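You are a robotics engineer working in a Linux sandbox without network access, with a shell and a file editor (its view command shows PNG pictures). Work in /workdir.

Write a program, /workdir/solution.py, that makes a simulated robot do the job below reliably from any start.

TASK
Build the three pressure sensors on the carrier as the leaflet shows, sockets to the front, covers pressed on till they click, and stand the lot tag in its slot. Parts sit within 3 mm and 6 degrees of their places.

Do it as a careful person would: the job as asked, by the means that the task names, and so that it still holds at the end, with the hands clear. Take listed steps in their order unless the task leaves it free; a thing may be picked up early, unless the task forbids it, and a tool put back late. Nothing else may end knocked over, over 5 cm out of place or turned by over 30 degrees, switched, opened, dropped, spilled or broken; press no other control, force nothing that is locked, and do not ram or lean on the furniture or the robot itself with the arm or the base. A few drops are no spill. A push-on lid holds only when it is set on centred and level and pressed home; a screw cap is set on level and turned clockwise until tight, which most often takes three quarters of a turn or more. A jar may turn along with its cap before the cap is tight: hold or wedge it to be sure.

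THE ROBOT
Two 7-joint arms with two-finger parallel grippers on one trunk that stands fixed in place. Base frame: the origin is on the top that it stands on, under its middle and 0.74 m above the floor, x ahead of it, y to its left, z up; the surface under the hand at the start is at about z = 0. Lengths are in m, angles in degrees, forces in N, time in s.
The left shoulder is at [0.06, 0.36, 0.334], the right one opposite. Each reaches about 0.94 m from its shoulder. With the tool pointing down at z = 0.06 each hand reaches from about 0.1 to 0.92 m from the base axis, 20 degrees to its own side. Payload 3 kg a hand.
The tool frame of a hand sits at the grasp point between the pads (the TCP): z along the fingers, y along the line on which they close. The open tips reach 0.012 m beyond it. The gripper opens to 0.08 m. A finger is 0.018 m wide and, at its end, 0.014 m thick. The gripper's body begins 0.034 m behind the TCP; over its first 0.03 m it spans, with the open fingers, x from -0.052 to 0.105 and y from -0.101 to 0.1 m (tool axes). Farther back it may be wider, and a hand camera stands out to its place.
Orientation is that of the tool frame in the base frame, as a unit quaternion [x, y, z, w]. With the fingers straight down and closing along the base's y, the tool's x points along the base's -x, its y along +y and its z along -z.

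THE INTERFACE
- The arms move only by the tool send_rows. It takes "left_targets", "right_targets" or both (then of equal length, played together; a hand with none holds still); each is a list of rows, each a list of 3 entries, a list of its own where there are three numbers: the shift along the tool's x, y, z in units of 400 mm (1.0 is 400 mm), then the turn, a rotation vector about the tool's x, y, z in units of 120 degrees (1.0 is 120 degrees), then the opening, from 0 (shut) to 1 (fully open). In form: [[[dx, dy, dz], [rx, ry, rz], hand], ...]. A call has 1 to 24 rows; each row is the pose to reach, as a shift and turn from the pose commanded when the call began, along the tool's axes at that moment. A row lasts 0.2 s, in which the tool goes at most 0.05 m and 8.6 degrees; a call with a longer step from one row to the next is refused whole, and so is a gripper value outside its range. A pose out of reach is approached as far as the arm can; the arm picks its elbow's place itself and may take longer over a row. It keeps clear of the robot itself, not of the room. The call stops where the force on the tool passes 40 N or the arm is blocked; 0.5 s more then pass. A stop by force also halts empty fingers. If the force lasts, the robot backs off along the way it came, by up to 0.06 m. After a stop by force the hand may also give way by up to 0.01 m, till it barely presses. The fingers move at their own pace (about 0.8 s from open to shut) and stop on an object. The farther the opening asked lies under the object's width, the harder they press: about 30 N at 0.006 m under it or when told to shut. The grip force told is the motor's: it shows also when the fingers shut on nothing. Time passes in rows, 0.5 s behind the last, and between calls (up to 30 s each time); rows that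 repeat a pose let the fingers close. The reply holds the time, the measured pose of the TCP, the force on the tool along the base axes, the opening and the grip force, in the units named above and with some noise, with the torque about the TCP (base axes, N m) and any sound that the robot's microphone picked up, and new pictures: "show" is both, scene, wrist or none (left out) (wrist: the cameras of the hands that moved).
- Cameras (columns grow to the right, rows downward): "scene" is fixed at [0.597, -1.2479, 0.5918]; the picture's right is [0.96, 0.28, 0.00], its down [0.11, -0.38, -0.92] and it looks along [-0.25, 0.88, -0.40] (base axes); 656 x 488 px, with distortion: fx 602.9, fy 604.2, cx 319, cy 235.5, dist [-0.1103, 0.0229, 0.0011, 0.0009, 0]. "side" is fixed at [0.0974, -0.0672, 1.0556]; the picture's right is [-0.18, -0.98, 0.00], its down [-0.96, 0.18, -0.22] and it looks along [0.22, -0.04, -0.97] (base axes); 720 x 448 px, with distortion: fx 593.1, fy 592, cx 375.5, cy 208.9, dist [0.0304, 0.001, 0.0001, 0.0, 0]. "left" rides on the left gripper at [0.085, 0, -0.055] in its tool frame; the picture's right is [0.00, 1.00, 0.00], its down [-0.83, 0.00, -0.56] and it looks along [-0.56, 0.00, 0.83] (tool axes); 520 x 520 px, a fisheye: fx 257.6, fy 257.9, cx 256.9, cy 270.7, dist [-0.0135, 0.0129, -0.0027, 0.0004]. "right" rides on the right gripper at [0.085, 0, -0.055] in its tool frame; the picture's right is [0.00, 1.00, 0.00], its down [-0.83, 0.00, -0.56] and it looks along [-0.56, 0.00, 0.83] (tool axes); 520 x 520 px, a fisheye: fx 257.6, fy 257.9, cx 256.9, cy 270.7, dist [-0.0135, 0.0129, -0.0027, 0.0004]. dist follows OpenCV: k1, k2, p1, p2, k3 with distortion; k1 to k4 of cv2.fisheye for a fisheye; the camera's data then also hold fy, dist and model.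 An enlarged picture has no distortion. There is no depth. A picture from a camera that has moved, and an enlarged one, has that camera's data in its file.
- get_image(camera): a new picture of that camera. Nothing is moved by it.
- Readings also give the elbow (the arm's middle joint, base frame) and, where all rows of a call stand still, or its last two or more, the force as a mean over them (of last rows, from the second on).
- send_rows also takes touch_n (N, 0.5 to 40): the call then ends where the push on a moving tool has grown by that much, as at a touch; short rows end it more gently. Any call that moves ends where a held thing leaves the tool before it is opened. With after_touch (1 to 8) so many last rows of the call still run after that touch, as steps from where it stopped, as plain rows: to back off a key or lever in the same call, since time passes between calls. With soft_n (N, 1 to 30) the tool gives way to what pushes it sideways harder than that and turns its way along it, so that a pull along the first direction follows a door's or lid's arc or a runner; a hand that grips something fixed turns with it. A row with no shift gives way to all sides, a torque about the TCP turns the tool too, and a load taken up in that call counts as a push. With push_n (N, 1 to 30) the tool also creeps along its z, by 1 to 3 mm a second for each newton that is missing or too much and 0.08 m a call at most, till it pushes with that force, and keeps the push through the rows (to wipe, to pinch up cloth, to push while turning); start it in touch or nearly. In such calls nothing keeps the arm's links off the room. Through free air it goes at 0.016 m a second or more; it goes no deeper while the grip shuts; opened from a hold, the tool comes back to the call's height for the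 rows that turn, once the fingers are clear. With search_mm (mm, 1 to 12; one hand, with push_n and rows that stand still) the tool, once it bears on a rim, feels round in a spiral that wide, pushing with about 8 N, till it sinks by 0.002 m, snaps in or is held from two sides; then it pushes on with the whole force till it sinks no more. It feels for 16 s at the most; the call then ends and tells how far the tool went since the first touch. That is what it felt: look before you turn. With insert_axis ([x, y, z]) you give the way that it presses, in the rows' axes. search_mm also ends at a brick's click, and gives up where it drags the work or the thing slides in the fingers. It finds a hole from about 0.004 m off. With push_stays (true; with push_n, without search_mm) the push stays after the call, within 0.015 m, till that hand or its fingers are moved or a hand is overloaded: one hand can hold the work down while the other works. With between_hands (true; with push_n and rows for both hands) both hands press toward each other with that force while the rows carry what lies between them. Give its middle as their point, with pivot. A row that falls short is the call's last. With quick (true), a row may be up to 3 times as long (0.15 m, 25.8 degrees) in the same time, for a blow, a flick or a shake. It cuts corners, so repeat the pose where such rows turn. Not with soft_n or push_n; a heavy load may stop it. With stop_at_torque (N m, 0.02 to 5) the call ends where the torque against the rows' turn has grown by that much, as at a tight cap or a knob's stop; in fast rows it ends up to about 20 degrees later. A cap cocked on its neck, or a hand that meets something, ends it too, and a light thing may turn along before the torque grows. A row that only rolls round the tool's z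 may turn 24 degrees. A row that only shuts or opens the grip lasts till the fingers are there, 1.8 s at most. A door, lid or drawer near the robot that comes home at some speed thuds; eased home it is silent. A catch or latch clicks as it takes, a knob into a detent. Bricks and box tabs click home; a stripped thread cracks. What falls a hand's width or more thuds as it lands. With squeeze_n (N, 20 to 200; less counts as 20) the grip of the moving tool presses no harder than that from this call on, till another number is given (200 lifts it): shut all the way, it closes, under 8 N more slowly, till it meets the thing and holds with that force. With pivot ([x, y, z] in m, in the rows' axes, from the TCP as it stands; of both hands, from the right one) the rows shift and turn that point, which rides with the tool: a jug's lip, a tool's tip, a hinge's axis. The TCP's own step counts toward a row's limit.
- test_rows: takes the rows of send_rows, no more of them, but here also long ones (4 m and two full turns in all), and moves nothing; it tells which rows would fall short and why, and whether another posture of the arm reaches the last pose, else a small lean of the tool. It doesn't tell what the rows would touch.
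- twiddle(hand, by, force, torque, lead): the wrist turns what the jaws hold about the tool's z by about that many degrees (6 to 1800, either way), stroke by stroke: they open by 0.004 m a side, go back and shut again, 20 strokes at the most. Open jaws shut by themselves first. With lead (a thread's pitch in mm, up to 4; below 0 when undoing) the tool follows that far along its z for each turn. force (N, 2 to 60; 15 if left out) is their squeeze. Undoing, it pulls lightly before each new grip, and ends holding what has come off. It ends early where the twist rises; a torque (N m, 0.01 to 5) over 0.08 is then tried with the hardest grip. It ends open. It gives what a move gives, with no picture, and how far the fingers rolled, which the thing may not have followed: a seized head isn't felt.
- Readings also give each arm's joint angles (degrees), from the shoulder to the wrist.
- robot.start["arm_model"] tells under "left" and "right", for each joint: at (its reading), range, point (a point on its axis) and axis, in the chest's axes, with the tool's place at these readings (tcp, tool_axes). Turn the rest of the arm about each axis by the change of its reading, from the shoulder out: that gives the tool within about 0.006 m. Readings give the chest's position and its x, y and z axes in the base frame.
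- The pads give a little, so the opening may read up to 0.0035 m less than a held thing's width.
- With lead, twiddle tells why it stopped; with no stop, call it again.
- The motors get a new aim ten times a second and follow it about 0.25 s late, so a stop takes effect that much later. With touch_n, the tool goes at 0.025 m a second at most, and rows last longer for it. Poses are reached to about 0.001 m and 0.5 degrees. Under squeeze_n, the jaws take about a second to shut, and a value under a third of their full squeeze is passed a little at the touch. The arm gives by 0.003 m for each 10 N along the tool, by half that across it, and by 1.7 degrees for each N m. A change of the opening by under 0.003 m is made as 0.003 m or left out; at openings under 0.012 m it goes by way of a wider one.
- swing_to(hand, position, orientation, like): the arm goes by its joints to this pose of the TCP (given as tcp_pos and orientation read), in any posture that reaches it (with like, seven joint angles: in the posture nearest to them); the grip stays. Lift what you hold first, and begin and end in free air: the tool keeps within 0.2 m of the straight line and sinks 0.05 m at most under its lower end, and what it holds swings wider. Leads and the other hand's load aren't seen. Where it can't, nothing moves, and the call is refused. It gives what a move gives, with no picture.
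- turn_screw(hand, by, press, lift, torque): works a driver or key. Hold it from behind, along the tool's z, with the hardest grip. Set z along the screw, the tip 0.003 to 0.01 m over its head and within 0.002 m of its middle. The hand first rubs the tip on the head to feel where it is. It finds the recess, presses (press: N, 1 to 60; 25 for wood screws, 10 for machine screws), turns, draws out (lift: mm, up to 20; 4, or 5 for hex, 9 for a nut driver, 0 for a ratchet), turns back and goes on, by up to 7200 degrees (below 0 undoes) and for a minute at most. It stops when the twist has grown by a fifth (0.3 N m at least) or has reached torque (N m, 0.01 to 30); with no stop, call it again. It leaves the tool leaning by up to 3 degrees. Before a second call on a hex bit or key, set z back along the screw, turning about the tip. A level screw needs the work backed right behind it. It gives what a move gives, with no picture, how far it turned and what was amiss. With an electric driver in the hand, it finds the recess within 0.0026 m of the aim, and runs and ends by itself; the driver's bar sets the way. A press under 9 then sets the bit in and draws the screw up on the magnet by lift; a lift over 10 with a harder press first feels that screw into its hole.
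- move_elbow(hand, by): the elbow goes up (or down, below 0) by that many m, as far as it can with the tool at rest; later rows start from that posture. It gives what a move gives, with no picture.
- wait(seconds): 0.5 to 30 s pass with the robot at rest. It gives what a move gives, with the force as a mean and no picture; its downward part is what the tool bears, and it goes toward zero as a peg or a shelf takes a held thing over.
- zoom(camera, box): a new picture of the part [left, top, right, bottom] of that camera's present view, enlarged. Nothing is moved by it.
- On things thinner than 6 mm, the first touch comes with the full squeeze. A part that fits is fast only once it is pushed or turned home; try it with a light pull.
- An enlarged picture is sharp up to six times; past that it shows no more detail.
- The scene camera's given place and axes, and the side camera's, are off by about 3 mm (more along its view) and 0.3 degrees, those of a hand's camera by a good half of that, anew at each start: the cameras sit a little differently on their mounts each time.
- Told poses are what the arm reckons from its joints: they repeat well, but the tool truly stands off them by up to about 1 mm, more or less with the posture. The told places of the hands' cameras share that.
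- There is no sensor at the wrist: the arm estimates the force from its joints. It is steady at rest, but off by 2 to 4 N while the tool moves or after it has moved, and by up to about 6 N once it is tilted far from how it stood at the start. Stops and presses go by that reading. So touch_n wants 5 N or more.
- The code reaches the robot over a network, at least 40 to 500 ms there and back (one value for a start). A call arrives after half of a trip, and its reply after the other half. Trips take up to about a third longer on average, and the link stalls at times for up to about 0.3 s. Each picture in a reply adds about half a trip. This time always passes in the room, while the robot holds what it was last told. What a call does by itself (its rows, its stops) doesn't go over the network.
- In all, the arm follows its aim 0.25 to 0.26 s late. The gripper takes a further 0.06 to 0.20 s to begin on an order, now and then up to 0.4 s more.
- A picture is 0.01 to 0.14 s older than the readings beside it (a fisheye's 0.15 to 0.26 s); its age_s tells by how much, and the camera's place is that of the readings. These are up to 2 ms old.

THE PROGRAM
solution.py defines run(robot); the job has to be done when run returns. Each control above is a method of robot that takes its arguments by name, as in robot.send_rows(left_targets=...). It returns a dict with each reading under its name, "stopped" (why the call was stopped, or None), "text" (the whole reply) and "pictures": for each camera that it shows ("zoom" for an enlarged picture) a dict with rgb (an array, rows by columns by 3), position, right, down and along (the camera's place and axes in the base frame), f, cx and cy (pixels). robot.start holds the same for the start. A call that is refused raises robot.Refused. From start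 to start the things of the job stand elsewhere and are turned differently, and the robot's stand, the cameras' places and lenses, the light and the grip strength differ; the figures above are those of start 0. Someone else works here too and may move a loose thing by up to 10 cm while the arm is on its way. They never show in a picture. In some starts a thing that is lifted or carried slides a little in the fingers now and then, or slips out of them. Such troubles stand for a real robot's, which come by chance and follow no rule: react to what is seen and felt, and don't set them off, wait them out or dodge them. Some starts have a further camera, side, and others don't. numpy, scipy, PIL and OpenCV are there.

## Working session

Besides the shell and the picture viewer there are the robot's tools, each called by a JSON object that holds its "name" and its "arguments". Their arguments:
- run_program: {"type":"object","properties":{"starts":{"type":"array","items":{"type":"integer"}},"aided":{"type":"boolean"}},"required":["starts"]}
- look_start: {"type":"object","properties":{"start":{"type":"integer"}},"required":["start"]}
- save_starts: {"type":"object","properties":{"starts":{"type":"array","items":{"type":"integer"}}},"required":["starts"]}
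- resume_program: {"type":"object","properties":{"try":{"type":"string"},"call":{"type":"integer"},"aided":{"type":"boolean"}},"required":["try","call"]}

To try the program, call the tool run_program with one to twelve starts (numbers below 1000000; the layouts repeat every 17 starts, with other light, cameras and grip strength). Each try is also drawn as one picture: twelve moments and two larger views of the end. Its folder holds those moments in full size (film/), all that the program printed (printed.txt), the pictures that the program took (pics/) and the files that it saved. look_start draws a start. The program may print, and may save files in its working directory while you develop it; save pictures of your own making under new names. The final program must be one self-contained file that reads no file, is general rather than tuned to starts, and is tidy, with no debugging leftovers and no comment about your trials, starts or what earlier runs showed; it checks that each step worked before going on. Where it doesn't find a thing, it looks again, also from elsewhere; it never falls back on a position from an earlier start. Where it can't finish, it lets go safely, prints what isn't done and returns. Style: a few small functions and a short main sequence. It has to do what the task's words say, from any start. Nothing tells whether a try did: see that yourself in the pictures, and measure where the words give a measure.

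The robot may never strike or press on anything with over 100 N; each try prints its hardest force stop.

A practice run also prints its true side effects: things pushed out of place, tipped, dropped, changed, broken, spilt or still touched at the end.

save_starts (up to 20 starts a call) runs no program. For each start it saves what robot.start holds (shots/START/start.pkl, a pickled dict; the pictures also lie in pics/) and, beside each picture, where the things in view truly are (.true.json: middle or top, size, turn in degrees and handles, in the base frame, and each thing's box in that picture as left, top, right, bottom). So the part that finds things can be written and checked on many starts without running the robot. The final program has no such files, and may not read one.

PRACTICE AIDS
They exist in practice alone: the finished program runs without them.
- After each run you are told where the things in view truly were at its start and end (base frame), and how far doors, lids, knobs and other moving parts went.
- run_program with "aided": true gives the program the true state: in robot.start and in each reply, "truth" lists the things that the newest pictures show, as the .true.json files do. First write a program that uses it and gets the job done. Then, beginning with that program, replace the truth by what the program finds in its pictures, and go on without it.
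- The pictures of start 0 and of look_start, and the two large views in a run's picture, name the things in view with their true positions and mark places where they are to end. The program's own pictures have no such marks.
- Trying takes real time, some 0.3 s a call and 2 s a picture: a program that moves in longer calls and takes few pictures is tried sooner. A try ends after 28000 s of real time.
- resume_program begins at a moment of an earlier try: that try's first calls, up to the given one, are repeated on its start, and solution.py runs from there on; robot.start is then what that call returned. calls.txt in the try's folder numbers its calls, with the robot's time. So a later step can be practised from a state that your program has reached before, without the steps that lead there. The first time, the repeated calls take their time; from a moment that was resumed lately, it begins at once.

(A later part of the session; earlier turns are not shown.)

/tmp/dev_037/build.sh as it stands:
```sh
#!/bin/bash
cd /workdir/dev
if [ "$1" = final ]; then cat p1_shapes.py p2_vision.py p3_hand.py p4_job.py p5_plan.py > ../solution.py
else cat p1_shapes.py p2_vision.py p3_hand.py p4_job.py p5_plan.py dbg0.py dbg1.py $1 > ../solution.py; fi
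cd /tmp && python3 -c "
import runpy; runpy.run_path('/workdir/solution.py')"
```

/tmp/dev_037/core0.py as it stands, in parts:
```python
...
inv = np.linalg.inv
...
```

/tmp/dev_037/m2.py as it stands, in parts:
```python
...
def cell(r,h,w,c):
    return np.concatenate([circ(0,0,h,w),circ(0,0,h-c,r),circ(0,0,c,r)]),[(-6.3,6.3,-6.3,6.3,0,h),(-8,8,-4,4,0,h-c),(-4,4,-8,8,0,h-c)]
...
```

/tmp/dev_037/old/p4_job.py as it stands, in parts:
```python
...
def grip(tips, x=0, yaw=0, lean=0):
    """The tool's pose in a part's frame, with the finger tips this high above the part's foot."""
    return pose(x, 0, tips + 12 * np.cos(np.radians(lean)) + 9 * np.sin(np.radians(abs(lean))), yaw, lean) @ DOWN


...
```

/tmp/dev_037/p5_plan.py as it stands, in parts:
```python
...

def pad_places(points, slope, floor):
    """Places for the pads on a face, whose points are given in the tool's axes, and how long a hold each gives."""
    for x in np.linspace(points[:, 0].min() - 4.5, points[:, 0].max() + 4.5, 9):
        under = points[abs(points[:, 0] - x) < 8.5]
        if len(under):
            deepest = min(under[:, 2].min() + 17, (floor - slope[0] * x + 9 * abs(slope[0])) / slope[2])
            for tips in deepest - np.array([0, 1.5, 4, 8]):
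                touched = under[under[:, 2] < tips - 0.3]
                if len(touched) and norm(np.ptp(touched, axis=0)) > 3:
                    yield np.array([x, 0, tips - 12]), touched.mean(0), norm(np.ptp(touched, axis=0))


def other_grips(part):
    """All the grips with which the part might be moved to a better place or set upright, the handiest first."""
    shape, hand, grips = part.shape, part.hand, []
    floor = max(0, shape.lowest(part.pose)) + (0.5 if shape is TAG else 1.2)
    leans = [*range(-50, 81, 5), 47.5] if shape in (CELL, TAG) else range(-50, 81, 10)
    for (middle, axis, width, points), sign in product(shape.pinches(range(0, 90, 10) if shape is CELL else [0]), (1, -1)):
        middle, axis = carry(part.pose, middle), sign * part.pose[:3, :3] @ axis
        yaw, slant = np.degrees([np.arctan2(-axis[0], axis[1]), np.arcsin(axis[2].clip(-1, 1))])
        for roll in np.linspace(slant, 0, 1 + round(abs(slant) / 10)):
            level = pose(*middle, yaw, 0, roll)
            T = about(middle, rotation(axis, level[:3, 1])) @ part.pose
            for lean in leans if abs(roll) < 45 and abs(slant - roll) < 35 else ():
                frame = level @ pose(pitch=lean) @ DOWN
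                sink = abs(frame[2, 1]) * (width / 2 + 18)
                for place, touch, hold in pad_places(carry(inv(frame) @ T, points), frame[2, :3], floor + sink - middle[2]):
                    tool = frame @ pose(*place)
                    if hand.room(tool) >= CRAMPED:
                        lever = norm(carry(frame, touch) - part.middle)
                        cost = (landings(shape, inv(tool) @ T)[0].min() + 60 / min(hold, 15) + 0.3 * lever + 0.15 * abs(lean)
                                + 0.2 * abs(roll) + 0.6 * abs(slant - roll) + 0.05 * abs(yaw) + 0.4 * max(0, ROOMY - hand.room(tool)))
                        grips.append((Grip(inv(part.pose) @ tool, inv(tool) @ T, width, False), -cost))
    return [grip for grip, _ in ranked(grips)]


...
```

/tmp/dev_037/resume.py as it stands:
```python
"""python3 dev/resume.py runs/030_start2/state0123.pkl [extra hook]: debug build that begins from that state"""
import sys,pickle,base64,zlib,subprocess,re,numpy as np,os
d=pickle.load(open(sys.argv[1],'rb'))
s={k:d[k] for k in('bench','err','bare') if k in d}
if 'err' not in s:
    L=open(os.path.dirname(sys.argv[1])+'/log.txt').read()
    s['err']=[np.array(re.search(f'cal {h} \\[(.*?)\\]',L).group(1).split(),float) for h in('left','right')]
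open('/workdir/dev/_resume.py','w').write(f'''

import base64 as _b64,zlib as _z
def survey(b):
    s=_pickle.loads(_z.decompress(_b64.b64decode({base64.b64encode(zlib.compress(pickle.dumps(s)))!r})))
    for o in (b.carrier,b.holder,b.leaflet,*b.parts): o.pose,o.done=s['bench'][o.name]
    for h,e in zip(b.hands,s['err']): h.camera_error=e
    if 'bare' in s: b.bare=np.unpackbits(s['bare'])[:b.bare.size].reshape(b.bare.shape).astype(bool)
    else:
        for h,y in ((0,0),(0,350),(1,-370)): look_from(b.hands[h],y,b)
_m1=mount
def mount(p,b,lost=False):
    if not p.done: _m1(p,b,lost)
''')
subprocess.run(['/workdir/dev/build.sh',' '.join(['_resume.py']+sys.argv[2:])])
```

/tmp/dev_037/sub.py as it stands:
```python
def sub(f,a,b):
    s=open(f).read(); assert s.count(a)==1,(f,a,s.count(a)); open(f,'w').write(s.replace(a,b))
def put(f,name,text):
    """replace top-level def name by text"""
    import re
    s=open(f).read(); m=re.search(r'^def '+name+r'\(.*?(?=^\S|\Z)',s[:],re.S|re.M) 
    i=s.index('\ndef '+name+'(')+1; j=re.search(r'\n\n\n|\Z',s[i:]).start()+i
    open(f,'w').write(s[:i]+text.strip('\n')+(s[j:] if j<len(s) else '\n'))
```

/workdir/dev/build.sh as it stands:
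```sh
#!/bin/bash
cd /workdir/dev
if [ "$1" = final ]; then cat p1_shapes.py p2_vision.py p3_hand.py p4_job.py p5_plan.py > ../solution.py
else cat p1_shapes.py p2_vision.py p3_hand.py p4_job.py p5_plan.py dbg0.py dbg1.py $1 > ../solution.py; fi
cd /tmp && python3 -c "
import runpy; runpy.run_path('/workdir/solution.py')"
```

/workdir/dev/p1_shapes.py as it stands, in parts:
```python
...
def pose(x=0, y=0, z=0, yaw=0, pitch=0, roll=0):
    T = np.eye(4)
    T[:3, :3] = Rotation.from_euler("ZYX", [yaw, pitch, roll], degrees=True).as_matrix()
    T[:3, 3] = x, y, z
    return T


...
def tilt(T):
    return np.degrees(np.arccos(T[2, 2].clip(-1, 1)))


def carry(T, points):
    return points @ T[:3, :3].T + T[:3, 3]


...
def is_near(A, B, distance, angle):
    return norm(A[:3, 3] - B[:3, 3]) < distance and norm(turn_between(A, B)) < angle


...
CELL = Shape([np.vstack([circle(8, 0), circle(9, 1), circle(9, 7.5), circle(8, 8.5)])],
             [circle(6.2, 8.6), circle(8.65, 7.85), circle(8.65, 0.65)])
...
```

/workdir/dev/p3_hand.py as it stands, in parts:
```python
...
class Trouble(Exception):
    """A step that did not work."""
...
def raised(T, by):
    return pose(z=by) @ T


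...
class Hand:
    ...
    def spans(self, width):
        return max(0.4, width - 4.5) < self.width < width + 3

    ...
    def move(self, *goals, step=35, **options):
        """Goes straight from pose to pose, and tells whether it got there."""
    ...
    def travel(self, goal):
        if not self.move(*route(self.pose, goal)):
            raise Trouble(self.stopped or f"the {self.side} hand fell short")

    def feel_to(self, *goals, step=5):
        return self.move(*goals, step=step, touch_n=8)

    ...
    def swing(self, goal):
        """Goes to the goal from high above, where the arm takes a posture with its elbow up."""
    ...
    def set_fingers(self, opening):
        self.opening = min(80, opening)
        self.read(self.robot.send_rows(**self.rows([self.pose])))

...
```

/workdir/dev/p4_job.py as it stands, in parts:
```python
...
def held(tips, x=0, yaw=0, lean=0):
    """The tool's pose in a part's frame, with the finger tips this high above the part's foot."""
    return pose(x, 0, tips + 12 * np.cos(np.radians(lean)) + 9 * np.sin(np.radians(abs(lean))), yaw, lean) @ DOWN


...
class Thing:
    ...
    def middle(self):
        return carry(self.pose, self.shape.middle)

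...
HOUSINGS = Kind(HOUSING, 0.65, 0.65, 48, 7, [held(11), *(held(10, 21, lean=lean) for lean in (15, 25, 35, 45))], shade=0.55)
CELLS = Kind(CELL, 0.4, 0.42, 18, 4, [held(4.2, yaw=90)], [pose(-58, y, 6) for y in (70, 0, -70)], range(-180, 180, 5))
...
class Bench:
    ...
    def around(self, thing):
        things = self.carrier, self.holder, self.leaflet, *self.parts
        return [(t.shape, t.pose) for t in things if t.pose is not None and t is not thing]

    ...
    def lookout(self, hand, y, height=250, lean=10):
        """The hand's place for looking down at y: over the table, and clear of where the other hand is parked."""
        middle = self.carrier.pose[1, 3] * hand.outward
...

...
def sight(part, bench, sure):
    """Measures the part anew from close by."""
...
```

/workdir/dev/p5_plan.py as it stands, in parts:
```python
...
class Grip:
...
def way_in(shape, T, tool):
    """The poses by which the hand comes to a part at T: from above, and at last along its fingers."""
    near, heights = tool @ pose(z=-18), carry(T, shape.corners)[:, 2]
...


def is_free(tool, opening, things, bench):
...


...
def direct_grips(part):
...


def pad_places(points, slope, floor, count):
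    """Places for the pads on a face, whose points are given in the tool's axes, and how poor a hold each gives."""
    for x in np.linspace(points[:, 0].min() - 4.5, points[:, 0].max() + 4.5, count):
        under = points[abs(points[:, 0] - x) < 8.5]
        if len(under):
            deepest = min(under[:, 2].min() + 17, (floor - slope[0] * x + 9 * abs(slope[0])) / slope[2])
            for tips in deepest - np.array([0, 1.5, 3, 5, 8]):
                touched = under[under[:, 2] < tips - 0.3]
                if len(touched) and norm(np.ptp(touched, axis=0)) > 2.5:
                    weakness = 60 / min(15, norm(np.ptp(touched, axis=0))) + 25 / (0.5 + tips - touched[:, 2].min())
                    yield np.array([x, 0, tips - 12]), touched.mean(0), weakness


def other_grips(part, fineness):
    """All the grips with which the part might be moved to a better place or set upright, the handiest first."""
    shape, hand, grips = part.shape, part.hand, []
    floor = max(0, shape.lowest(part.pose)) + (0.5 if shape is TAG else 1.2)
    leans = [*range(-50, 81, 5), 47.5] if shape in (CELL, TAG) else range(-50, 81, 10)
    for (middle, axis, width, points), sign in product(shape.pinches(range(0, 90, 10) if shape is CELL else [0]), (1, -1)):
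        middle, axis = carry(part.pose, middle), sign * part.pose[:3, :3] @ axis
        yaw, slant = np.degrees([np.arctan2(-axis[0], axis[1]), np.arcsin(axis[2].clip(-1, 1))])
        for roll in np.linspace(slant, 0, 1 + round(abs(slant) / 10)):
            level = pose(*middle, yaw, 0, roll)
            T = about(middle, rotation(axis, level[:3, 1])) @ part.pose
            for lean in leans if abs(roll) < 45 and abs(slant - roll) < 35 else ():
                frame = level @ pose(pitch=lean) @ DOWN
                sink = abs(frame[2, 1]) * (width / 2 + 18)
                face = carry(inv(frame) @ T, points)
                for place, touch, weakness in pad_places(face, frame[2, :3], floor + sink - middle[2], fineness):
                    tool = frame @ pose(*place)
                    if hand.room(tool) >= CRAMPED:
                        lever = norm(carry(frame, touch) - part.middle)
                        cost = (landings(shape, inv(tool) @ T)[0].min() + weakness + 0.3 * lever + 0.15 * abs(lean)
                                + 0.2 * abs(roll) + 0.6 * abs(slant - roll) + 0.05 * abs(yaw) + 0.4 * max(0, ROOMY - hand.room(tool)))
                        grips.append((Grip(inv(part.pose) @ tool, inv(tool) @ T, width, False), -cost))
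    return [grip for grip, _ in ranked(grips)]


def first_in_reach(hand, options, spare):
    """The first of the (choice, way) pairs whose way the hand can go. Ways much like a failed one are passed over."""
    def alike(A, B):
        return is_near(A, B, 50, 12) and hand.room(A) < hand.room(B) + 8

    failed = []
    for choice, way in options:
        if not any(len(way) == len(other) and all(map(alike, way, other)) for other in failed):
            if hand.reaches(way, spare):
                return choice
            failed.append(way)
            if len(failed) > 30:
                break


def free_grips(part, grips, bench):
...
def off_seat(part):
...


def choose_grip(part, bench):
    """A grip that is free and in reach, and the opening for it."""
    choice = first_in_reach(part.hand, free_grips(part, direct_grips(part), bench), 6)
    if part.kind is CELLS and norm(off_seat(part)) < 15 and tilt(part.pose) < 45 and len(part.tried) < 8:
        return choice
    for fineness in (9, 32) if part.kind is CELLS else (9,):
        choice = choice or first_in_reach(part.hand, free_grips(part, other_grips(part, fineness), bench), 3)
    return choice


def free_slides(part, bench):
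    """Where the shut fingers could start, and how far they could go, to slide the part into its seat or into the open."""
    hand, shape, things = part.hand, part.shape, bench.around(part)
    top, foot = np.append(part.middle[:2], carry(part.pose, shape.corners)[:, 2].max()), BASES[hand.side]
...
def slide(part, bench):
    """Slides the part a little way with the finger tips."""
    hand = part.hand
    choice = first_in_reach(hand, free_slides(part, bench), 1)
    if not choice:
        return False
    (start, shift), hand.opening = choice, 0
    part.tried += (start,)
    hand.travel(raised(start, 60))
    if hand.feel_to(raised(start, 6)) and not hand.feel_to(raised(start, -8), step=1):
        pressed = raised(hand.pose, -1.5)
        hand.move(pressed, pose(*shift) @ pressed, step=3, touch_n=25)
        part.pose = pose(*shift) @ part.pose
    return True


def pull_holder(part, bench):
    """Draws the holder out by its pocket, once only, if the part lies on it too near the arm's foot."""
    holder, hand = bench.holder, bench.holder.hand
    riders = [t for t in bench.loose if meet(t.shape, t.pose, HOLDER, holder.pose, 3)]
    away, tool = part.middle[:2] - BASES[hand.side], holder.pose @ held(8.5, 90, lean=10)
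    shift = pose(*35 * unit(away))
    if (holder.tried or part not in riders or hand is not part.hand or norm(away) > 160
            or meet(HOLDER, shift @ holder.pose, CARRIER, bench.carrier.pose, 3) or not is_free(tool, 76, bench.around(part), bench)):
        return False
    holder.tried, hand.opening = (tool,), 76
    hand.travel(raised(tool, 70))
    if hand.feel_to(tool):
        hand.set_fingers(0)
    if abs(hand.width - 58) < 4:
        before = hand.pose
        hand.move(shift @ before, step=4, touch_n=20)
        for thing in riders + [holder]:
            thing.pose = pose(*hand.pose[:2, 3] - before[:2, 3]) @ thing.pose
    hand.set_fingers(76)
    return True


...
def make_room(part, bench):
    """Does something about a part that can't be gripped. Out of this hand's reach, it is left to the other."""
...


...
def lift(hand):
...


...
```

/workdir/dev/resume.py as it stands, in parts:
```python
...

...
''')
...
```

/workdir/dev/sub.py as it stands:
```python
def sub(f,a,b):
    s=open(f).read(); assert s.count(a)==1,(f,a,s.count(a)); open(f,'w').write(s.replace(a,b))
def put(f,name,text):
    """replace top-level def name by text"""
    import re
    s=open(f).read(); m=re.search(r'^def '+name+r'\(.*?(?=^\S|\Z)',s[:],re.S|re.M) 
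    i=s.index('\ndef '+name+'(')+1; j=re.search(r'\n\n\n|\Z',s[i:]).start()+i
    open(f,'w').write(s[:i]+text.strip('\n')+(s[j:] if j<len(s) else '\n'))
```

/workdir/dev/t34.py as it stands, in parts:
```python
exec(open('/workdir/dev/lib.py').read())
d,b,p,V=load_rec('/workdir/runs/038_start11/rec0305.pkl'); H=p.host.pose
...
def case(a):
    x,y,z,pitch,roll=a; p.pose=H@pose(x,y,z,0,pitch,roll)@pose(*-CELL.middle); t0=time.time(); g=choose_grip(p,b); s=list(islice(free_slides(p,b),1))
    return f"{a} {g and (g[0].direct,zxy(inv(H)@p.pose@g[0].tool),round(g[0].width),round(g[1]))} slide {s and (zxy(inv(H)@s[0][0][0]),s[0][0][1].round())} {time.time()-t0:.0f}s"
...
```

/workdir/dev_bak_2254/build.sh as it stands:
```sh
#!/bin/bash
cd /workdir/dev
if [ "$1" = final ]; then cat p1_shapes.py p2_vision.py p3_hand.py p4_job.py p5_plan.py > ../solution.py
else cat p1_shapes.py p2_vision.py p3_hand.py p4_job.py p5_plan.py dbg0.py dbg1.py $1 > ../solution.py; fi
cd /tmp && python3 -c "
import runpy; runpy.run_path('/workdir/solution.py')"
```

```bash
cd /workdir; python3 dev/rep.py 040 | cut -c1-1500; grep -v " host \[\|test" runs/040_start9/log.txt | sed -n '/FELL/,$p' | cut -c1-200 | grep "FELL\|SLIDE\|recog\|STOP\|SEATED\|grip cell" | head -50
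```

```text
== 040_start9 t 1189s elbow max|y| [ 246 -407  597] c130 min z [ 308 -364  546] c122
  O3 
  c33 FELL cell white [c38 put_in it is not in its seat] r13/14:0.87 [c66 SLIDE True right [285  86  33  90   0   0]] [c66 take there was no room to grip it] . O4 
  c103 FELL cell black . O5 
  c138 FELL cell blue [c143 put_in it is not in its seat] r90/90:0.6 [c171 SLIDE True right [285 -95  42  90   0   0]] [c171 take there was no room to grip it] r90/90:0.57 [c200 SLIDE True right [285 -94  42  90   0   0]] [c200 take there was no room to grip it] r90/90:0.57 [c228 send_rows STOP stopped in row 12 (right hand): the force on the tool passed its limit at 46 N (the readings ar] [c229 send_rows STOP stopped in row 3 (right hand): the force on the tool passed its limit at 40 N (the readings are] [c229 SLIDE True right [284 -94  41  90   0   0]] [c229 take there was no room to grip it] r90/90:0.55 [c257 send_rows STOP stopped in row 3 (right hand): the force on the tool passed its limit at 40 N (the readings are] [c257 SLIDE True right [288 -94  42  90   0   0]] [c257 take there was no room to grip it] r90/90:0.62 [c286 send_rows STOP stopped in row 3 (right hand): the force on the tool passed its limit at 45 N (the readings are] [c286 SLIDE True right [285 -93  42  90   0   0]] [c286 take there was no room to grip it] r90/90:0.6 [c315 SLIDE True right [286 -94  42  90   0   0]] [c315 take there was no room to grip it] r90/90:0.6 [c344 SLIDE True right [285 -94  42  90   0   0]] [c344 take there was no room to grip it] r90/90:0.57 [c373 SLIDE True right [285 -94  42  90   0   0]] [c373 take there was no room to grip it] r90/90:0.61 [c402 SLIDE True right [285 -94  42  90   0   0]] [c402 take there was no room to grip it] [c402 GAVE UP the cell of the blue housing cou
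  cpu 2257 wall 2769
316s c33     FELL cell of the white housing [4.2 0. ]
319s c38  NOT SEATED cell of the white housing [ 3.4  0.1  4.1  0.1  0.  -0. ] 0.54 | est-true [0.4 0.  1.9] yaw -12.0 tilt 14
324s c44  NOT SEATED cell of the white housing [ 3.4  0.1  4.   0.   0.  -0. ] 0.52 | est-true [0.4 0.  1.9] yaw -12.0 tilt 14
339s c57  recog cell of the white housing [252.  64.   9.] [289.2  86.9  14.   -0.5 -13.    2.2] tilt 13 M 0.87 | est-true [0.3 0.7 0.1] yaw -12.0 tilt 14
360s c61  NOT SEATED cell of the white housing [  4.2   1.    2.6  -0.5 -13.1   2.4] 0.55 | est-true [0.3 0.7 0.1] yaw -12.0 tilt 14
370s c66   ! SLIDE True right [285  86  33  90   0   0]
375s c73  SEATED cell of the white housing [-0.3  0.5  0.  -0.  -0.1 -1.1] 0.63 | est-true [-0.2  1.4 -0.2] yaw -13.0 tilt 0
375s c74  grip cell of the black housing right OTHER land 4 tool [ 254 -333   22    7    0   40] w 18 38.23131885315053
401s c90  grip cell of the black housing right direct tool [ 380 -200   16   90    0    0] w 18 38
421s c103     FELL cell of the black housing [ 0.  -4.5]
424s c108  SEATED cell of the black housing [ 0.3  0.7 -0.  -0.  -0.2  1.3] 0.67 | est-true [-0.4  0.9 -0.3] yaw -38.0 tilt 0
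424s c109  grip cell of the blue housing right OTHER land 5 tool [ 228 -398   22   -3    0   45] w 18 38.23131885315053
450s c125  grip cell of the blue housing right direct tool [ 440 -480   16   90    0    0] w 18 38
472s c138     FELL cell of the blue housing [-3.5  3.8]
475s c143  NOT SEATED cell of the blue housing [-3.4  3.4 13.4  0.1 -0.2  0.1] 0.42 | est-true [-5.2  5.6  8.2] yaw -48.0 tilt 90
480s c149  NOT SEATED cell of the blue housing [-3.4  3.4 13.3  0.1 -0.2  0.1] 0.33 | est-true [-5.2  5.6  8.2] yaw -48.0 tilt 90
495s c162  recog cell of the blue housing [284. -96.   9.] [283.7 -92.8  21.   42.    0.   90. ] tilt 90 M 0.6 | est-true [ 0.5  1.  -0. ] yaw -48.0 tilt 90
515s c166  NOT SEATED cell of the blue housing [-0.4  1.8  9.2 41.8 -0.2 90. ] 0.35 | est-true [ 0.5  1.  -0. ] yaw -48.0 tilt 90
553s c171   ! SLIDE True right [285 -95  42  90   0   0]
559s c178  NOT SEATED cell of the blue housing [-3.3  3.2  9.4 41.9 -0.2 90. ] 0.4 | est-true [-3.2  1.5 -0. ] yaw -49.0 tilt 90
574s c191  recog cell of the blue housing [284. -96.   9.] [284.7 -91.5  20.8  40.2   0.   90. ] tilt 90 M 0.57 | est-true [ 0.5  1.3 -0.2] yaw -49.0 tilt 90
590s c195  NOT SEATED cell of the blue housing [ 0.7  3.4  9.1 40.2 -0.2 90. ] 0.29 | est-true [ 0.5  1.3 -0.2] yaw -49.0 tilt 90
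629s c200   ! SLIDE True right [285 -94  42  90   0   0]
634s c207  NOT SEATED cell of the blue housing [-2.8  3.   9.3 40.1 -0.2 90. ] 0.38 | est-true [-3.4  0.1 -0.2] yaw -49.0 tilt 90
649s c220  recog cell of the blue housing [288. -96.   9.] [284.6 -91.3  21.3  40.    0.   90. ] tilt 90 M 0.57 | est-true [0.3 0.5 0.3] yaw -49.0 tilt 90
670s c224  NOT SEATED cell of the blue housing [ 0.7  3.   9.5 40.  -0.2 90. ] 0.37 | est-true [0.3 0.5 0.3] yaw -49.0 tilt 90
708s c228     send_rows STOP stopped in row 12 (right hand): the force on the tool passed its limit at 46 N (the readings are from after the stop); the commanded pose is now the measured one
709s c229     send_rows STOP stopped in row 3 (right hand): the force on the tool passed its limit at 40 N (the readings are from after the stop); the commanded pose is now the measured one
709s c229   ! SLIDE True right [284 -94  41  90   0   0]
714s c235  NOT SEATED cell of the blue housing [-3.8  3.5  9.4 40.1 -0.1 90. ] 0.35 | est-true [-4.4  0.7  0.3] yaw -50.0 tilt 90
729s c248  recog cell of the blue housing [288. -96.   9.] [285.2 -90.8  21.2  38.3   0.   90. ] tilt 90 M 0.55 | est-true [-0.2  0.9  0.2] yaw -50.0 tilt 90
747s c252  NOT SEATED cell of the blue housing [ 0.8  3.5  9.7 38.4 -0.1 90. ] 0.33 | est-true [-0.2  0.9  0.2] yaw -50.0 tilt 90
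785s c257     send_rows STOP stopped in row 3 (right hand): the force on the tool passed its limit at 40 N (the readings are from after the stop); the commanded pose is now the measured one
785s c257   ! SLIDE True right [288 -94  42  90   0   0]
791s c264  NOT SEATED cell of the blue housing [-3.5  3.3  9.4 38.3 -0.1 90. ] 0.35 | est-true [-4.   0.7  0.2] yaw -50.0 tilt 90
806s c277  recog cell of the blue housing [288. -96.   9.] [285.4 -90.8  20.3  39.5   0.   90. ] tilt 90 M 0.62 | est-true [ 0.2  0.9 -0.7] yaw -50.0 tilt 90
825s c281  NOT SEATED cell of the blue housing [ 0.6  3.5  8.6 39.4 -0.1 90. ] 0.32 | est-true [ 0.2  0.9 -0.7] yaw -50.0 tilt 90
864s c286     send_rows STOP stopped in row 3 (right hand): the force on the tool passed its limit at 45 N (the readings are from after the stop); the commanded pose is now the measured one
864s c286   ! SLIDE True right [285 -93  42  90   0   0]
869s c293  NOT SEATED cell of the blue housing [-3.   2.9  8.5 39.4 -0.1 90. ] 0.32 | est-true [-1.4  1.6 -0.7] yaw -51.0 tilt 90
884s c306  recog cell of the blue housing [288. -96.   9.] [283.5 -91.5  21.1  38.1   0.   90. ] tilt 90 M 0.6 | est-true [0.2 1.2 0.1] yaw -51.0 tilt 90
903s c310  NOT SEATED cell of the blue housing [-1.4  2.4  9.4 38.  -0.1 90. ] 0.41 | est-true [0.2 1.2 0.1] yaw -51.0 tilt 90
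942s c315   ! SLIDE True right [286 -94  42  90   0   0]
948s c322  NOT SEATED cell of the blue housing [-2.4  3.5  9.5 38.  -0.1 90. ] 0.37 | est-true [-2.2  0.2  0.1] yaw -51.0 tilt 90
963s c335  recog cell of the blue housing [288. -96.   9.] [284.8 -90.3  21.4  39.5   0.   90. ] tilt 90 M 0.6 | est-true [0.5 0.5 0.4] yaw -51.0 tilt 90
982s c339  NOT SEATED cell of the blue housing [ 0.2  3.6  9.4 39.4 -0.1 90. ] 0.35 | est-true [0.5 0.5 0.4] yaw -51.0 tilt 90
1021s c344   ! SLIDE True right [285 -94  42  90   0   0]
1026s c351  NOT SEATED cell of the blue housing [-2.9  3.1  9.7 39.5 -0.1 90. ] 0.37 | est-true [-1.7  1.1  0.4] yaw -50.0 tilt 90
1042s c364  recog cell of the blue housing [288. -96.   9.] [283.2 -91.3  20.7  38.4   0.   90. ] tilt 90 M 0.57 | est-true [-0.1  0.4 -0.3] yaw -50.0 tilt 90
1062s c368  NOT SEATED cell of the blue housing [-1.3  2.6  9.1 38.4 -0.1 90. ] 0.39 | est-true [-0.1  0.4 -0.3] yaw -50.0 tilt 90
```

```bash
cd /workdir; cat > /tmp/e.py <<'E'
import sys; sys.path.insert(0,'/workdir/dev')
from sub import *
f='/workdir/dev/p5_plan.py'
sub(f,'def pad_places(points, slope, floor, count):','def pad_places(points, slope, floor):')
sub(f,'points[:, 0].max() + 4.5, count):','points[:, 0].max() + 4.5, 9):')
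sub(f,'def other_grips(part, fineness):','def other_grips(part):')
sub(f,', floor + sink - middle[2], fineness):',', floor + sink - middle[2]):')
sub(f,'''def first_in_reach(''','''def grips_in_housing(cell, bench):
    """A cell that has fallen into a housing is pinched lengthwise, between the posts, however it lies."""
    for housing in (t for t in bench.parts if t.kind is HOUSINGS and t.done):
        corners = carry(inv(housing.pose) @ cell.pose, CELL.corners)
        x, y, z = corners.mean(0)
        if abs(x) < 15 and abs(y) < 15:
            for up, back, side in product((-2, 0.5, 3), (0, 1.5, 3), (y, y / 2, 0)):
                tool = housing.pose @ pose(y=side) @ held(z + up, x - back * np.sign(x), 90)
                yield Grip(inv(cell.pose) @ tool, inv(tool) @ cell.pose, np.ptp(corners[:, 0]), False)


def first_in_reach(''')
put(f,'choose_grip','''
def choose_grip(part, bench):
    """A grip that is free and in reach, and the opening for it. A cell that is all but in its seat is better slid home."""
    def first(grips, spare):
        return first_in_reach(part.hand, free_grips(part, grips, bench), spare)

    choice = first(direct_grips(part), 6)
    if part.kind is CELLS:
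        if norm(off_seat(part)) < 15 and tilt(part.pose) < 45 and len(part.tried) < 6:
            return choice
        choice = choice or first(grips_in_housing(part, bench), 3)
    return choice or first(other_grips(part), 3)
''')
sub(f,'''    hand.set_fingers(0)
    if not hand.spans''','''    hand.set_fingers(0)
    if part.kind is CELLS and not grip.direct:
        grip.width = np.clip(hand.width + 2, 8.5, 20)
    if not hand.spans''')
sub(f,'step=3, touch_n=25)','step=2, touch_n=14)')
E
python3 /tmp/e.py; sed -i 's/for r in pmap(case,.*/for r in pmap(case,[(0,0,7.75,0,0,180),(4,1,10,0,15,180),(7,2,11.25,0,0,180),(0,6,11.25,0,0,180),(0,3,12.3,40,0,90),(-3,-3,12.3,-30,0,90),(5,0,13,60,0,90),(3,3,12,45,0,55)]): print(r)/; s/x,y,z,pitch,roll=a; p.pose=H@pose(x,y,z,0,pitch,roll)/p.pose=H@pose(*a)/' dev/t34.py; python3 dev/t34.py; ls runs/040_start9/state*; head -3 runs/040_start9/calls.txt; grep -n "" runs/040_start9/calls.txt | sed -n '295,299p' | cut -c1-150
```

```text
(0, 0, 7.75, 0, 0, 180) (False, array([ 0., -0., 20., 90.,  0., -0.]), 18, 25) slide (array([-0.,  0., 24., 90., -0.,  0.]), array([-0., -0., -0.])) 0s
(4, 1, 10, 0, 15, 180) (False, array([ 3.,  1., 25., 90.,  0., -0.]), 19, 26) slide (array([ 4.,  1., 28., 90., -0.,  0.]), array([-4., -1.,  0.])) 0s
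(7, 2, 11.25, 0, 0, 180) None slide (array([ 7.,  2., 28., 90., -0.,  0.]), array([-8., -2.,  0.])) 15s
(0, 6, 11.25, 0, 0, 180) (False, array([-0., -0., 21., 90.,  0., -0.]), 18, 25) slide (array([-0.,  6., 28., 90., -0.,  0.]), array([-0., -7.,  0.])) 0s
(0, 3, 12.3, 40, 0, 90) (False, array([ 0., -0., 22., 90.,  0., -0.]), 18, 25) slide (array([-0.,  3., 33., 90., -0.,  0.]), array([-0., -3.,  0.])) 0s
(-3, -3, 12.3, -30, 0, 90) (False, array([-3., -0., 22., 90.,  0., -0.]), 19, 26) slide (array([-3., -3., 33., 90., -0.,  0.]), array([3., 3., 0.])) 0s
(5, 0, 13, 60, 0, 90) (False, array([ 5., -0., 23., 90.,  0., -0.]), 15, 22) slide (array([ 5.,  0., 34., 90., -0.,  0.]), array([-6.,  0.,  0.])) 0s
(3, 3, 12, 45, 0, 55) (False, array([ 3., -0., 22., 90.,  0., -0.]), 19, 26) slide (array([ 3.,  3., 33., 90., -0.,  0.]), array([-3., -3.,  0.])) 0s
runs/040_start9/state0003.pkl
runs/040_start9/state0040.pkl
runs/040_start9/state0068.pkl
runs/040_start9/state0073.pkl
runs/040_start9/state0108.pkl
runs/040_start9/state0145.pkl
runs/040_start9/state0173.pkl
runs/040_start9/state0202.pkl
runs/040_start9/state0231.pkl
runs/040_start9/state0259.pkl
runs/040_start9/state0288.pkl
runs/040_start9/state0317.pkl
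runs/040_start9/state0346.pkl
runs/040_start9/state0375.pkl
1 1.0 s send_rows
2 2.4 s swing_to
3 3.2 s send_rows
295:295 475.3 s wait
296:296 475.4 s get_image
297:297 475.6 s zoom
298:298 476.7 s send_rows
299:299 478.1 s send_rows
```

```bash
cd /workdir; cat > dev/only_cells.py <<'E'
_m2=mount
def mount(p,b,lost=False):
    if p.kind is CELLS: _m2(p,b,True)
E
python3 dev/resume.py runs/040_start9/state0145.pkl only_cells.py; echo ok
```

```text
ok
```

{"name": "resume_program", "arguments": {"try": "040_start9", "call": 299, "aided": true}}

```text
start 9: the program ran to its end; ended at 714 s after 133 calls; force stops 0; side effects: none; picture: runs/041_start9/film.png
truly, at the start (base frame, m): lot tag middle [0.391, -0.391, 0.027], turned -113.0 degrees; white sensor housing middle [0.199, 0.295, 0.014], turned -78.0 degrees; pressure cell middle [0.282, -0.269, 0.01], turned -113.0 degrees; red sensor board middle [0.3, -0.433, 0.02], turned -113.0 degrees; black sensor housing middle [0.223, 0.427, 0.014], turned -97.0 degrees; pressure cell middle [0.254, -0.334, 0.01], turned -113.0 degrees; green sensor board middle [0.358, -0.297, 0.02], turned -113.0 degrees; blue sensor housing middle [0.253, 0.221, 0.014], turned -90.0 degrees; pressure cell middle [0.227, -0.398, 0.01], turned -113.0 degrees; yellow sensor board middle [0.329, -0.365, 0.02], turned -113.0 degrees; white sensor cover middle [0.5, 0.32, 0.005], turned -96.0 degrees; black sensor cover middle [0.423, 0.131, 0.005], turned -94.0 degrees; blue sensor cover middle [0.382, 0.358, 0.005], turned -53.0 degrees; leaflet middle [0.636, 0.012, 0.133], turned -92.0 degrees; sensor parts holder middle [0.308, -0.356, 0.008], turned -113.0 degrees
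truly, at the end (base frame, m): lot tag middle [0.391, -0.391, 0.027], turned -113.0 degrees; white sensor housing middle [0.278, 0.085, 0.022], turned -90.0 degrees; pressure cell middle [0.284, 0.085, 0.016], turned -103.0 degrees; red sensor board middle [0.3, -0.433, 0.02], turned -113.0 degrees; black sensor housing middle [0.278, -0.005, 0.022], turned -90.0 degrees; pressure cell middle [0.285, -0.005, 0.016], turned -128.0 degrees; green sensor board middle [0.358, -0.297, 0.02], turned -113.0 degrees; blue sensor housing middle [0.278, -0.095, 0.022], turned -90.0 degrees; pressure cell middle [0.286, -0.095, 0.016], turned 108.0 degrees; yellow sensor board middle [0.329, -0.365, 0.02], turned -113.0 degrees; white sensor cover middle [0.5, 0.32, 0.005], turned -96.0 degrees; black sensor cover middle [0.423, 0.131, 0.005], turned -94.0 degrees; blue sensor cover middle [0.382, 0.358, 0.005], turned -53.0 degrees; sensor parts holder middle [0.308, -0.356, 0.008], turned -113.0 degrees
cell of the blue housing: the fingers missed it
```

```bash
cd /workdir; grep -v " host \[\|test\|survey" runs/041_start9/log.txt | cut -c1-175
```

```text
483s c7  NOT SEATED cell of the blue housing [-3.4  3.5 13.3  0.2 -0.2  0.1] 0.37 | est-true [-5.2  5.6  8.2] yaw -48.0 tilt 90
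498s c20  recog cell of the blue housing [284. -96.   9.] [283.5 -92.8  20.5  41.7   0.7  89.2] tilt 89 M 0.57 | est-true [ 0.3  1.  -0.4] yaw -48.0 tilt 90
518s c24  NOT SEATED cell of the blue housing [-0.6  1.9  8.7 41.6  0.5 89.2] 0.35 | est-true [ 0.3  1.  -0.4] yaw -48.0 tilt 90
518s c25  grip cell of the blue housing right OTHER land 32 tool [286 -95  31  90   0   0] w 18 24.9463506786104
521s c28  sight cell of the blue housing [282.6 -93.4  20.5  44.5   0.7  89.2] 0.63 | est-true [-0.4  0.5 -0.4] yaw -48.0 tilt 90
521s c29  grip cell of the blue housing right OTHER land 34 tool [286 -95  31  90   0   0] w 18 24.57061912312475
523s c32  sight cell of the blue housing [282.4 -93.6  20.5  46.2   0.7  89.2] 0.62 | est-true [-0.5  0.5 -0.4] yaw -48.0 tilt 90
523s c33  grip cell of the blue housing right OTHER land 34 tool [286 -95  31  90   0   0] w 17 24.36347778743219
526s c36  sight cell of the blue housing [283.1 -93.   20.5  42.1   0.7  89.2] 0.53 | est-true [-0.1  0.9 -0.4] yaw -48.0 tilt 90
526s c37  grip cell of the blue housing right OTHER land 32 tool [286 -95  31  90   0   0] w 18 24.89628419842571
528s c40  sight cell of the blue housing [282.8 -93.   20.5  42.8   0.7  89.2] 0.54 | est-true [-0.3  0.9 -0.4] yaw -48.0 tilt 90
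534s c44  took cell of the blue housing w 7.8 [  2.9   2.8 -10.  -47.8   0.6  89.3]
550s c51  lower  -0.8 [ 0.2 -0.7 -0.5  0.2  0.2  0. ] tool [ 406 -145   14  -45    0   51] tilt 54 F [-4.4  2.3 -3.5] True
566s c66  recog cell of the blue housing [ 400. -136.    9.] [ 402.3 -134.2    9.   -44.8    0.    90. ] tilt 90 M 0.76 | est-true [ 0.3  1.8 -0. ] yaw 225.0 tilt 90
566s c67  grip cell of the blue housing right OTHER land 15 tool [ 395 -142   16   45    0  -20] w 18 38.23131885315053
600s c70  sight cell of the blue housing [ 401.9 -134.4    9.1  -44.4    0.    90. ] 0.8 | est-true [-0.1  1.6  0.1] yaw 225.0 tilt 90
606s c74  took cell of the blue housing w 16.6 [  7.6   0.   -9.8 -90.    0.2  69.9]
619s c80  lower  -0.1 [-0.5 -0.1 -0.1  0.  -0.1  0. ] tool [ 404 -182   15  -30    0   51] tilt 19 F [-4.8  1.9 -0.9] True
622s c83  grip cell of the blue housing right direct tool [ 400 -179   16   90    0    0] w 18 38
629s c87  sight cell of the blue housing [ 400.4 -179.3    0.  -120.2    0.    -0. ] 0.74 | est-true [-0.6  0.7  0.3] yaw 166.0 tilt 0
637s c92   ! take the fingers missed it
637s c92  took cell of the blue housing w 38.1 None
653s c107  recog cell of the blue housing [ 452. -200.    9.] [ 457.6 -198.6   -0.     0.    -0.    -0. ] tilt 0 M 1.06 | est-true [0.6 1.4 0.2] yaw 174.0 tilt 0
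653s c108  grip cell of the blue housing right direct tool [ 458 -199   16   65    0    0] w 18 38
681s c111  sight cell of the blue housing [ 457.  -199.3    0.    -0.    -0.     0. ] 0.69 | est-true [0.  0.7 0.3] yaw 174.0 tilt 0
688s c115  took cell of the blue housing w 16.3 [ -0.2   0.  -16.1 -90.1  -0.   -0.2]
691s c119  load [  0.4   0.6 -15.5 -90.1  -0.    1.4] 0.78 w 16.3 | est-true [-0.5  0.6  0.1] yaw 199.0 tilt 0
703s c123     send_rows STOP stopped in row 3 (right hand): it sank and bears again, or is held from two sides; the commanded pose is now the measured one
703s c123  lower  0.2 [ 1.1 -0.2  0.2  0.5  0.7 -0.4] tool [286 -95  27  91   1   2] tilt 0 F [-3.1 -0.4  3.1] True
706s c128  SEATED cell of the blue housing [ 0.4  0.4 -0.  -0.  -0.1  0.4] 0.63 | est-true [-0.8  0.7 -0.3] yaw 198.0 tilt 0
714s c133 cpu 71 wall 204
```

```bash
cd /workdir; cat > /tmp/e.py <<'E'
import sys; sys.path.insert(0,'/workdir/dev')
from sub import *
f='/workdir/dev/p5_plan.py'
put(f,'take','''
def come_over(part, bench, sure):
    """Brings the open hand over the part and measures it from there. Gives the grip."""
    hand = part.hand
    if hand.twisted:
        hand.swing(bench.lookout(hand, part.pose[1, 3]))
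    for attempt in range(4):
        choice = choose_grip(part, bench)
        if not choice:
            make_room(part, bench)
            break
        grip, hand.opening = choice
        above = way_in(part.shape, part.pose, part.pose @ grip.tool)[0]
        if attempt and is_near(above, hand.pose, 12, 10):
            return grip
        hand.travel(above)
        sight(part, bench, sure)
        above, _, tool = way_in(part.shape, part.pose, part.pose @ grip.tool)
        if is_near(above, hand.pose, 12, 10) and is_free(tool, hand.opening, bench.around(part), bench):
            return grip
    raise Trouble("there was no room to grip it")


def take(part, bench, sure):
    """Picks the part up, and tells whether it can be set in with this grip."""
    hand, grip = part.hand, come_over(part, bench, sure)
    opening, (above, near, tool) = hand.opening, way_in(part.shape, part.pose, part.pose @ grip.tool)
    part.tried += (tool,)
    hand.move(above, raised(above, -5))
    hand.feel_to(near, tool)
    if not is_near(hand.pose, tool, 2.7, 3):
        part.tried += (tool,)
        raise Trouble("the hand met something on its way down")
    hand.set_fingers(0)
    if part.kind is CELLS and not grip.direct:
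        grip.width = np.clip(hand.width + 2, 8.5, 20)
    if not hand.spans(grip.width):
        hand.set_fingers(max(opening, hand.width + 4))
        hand.move(near, above)
        raise Trouble("the fingers missed it")
    hand.part, hand.span, hand.load = part, grip.width, inv(hand.pose) @ tool @ grip.load
    hand.load[1, 3] = grip.load[1, 3]
    lift(hand)
    return grip.direct
''')
E
python3 /tmp/e.py; dev/build.sh drop.py; echo ok
```

```text
ok
```

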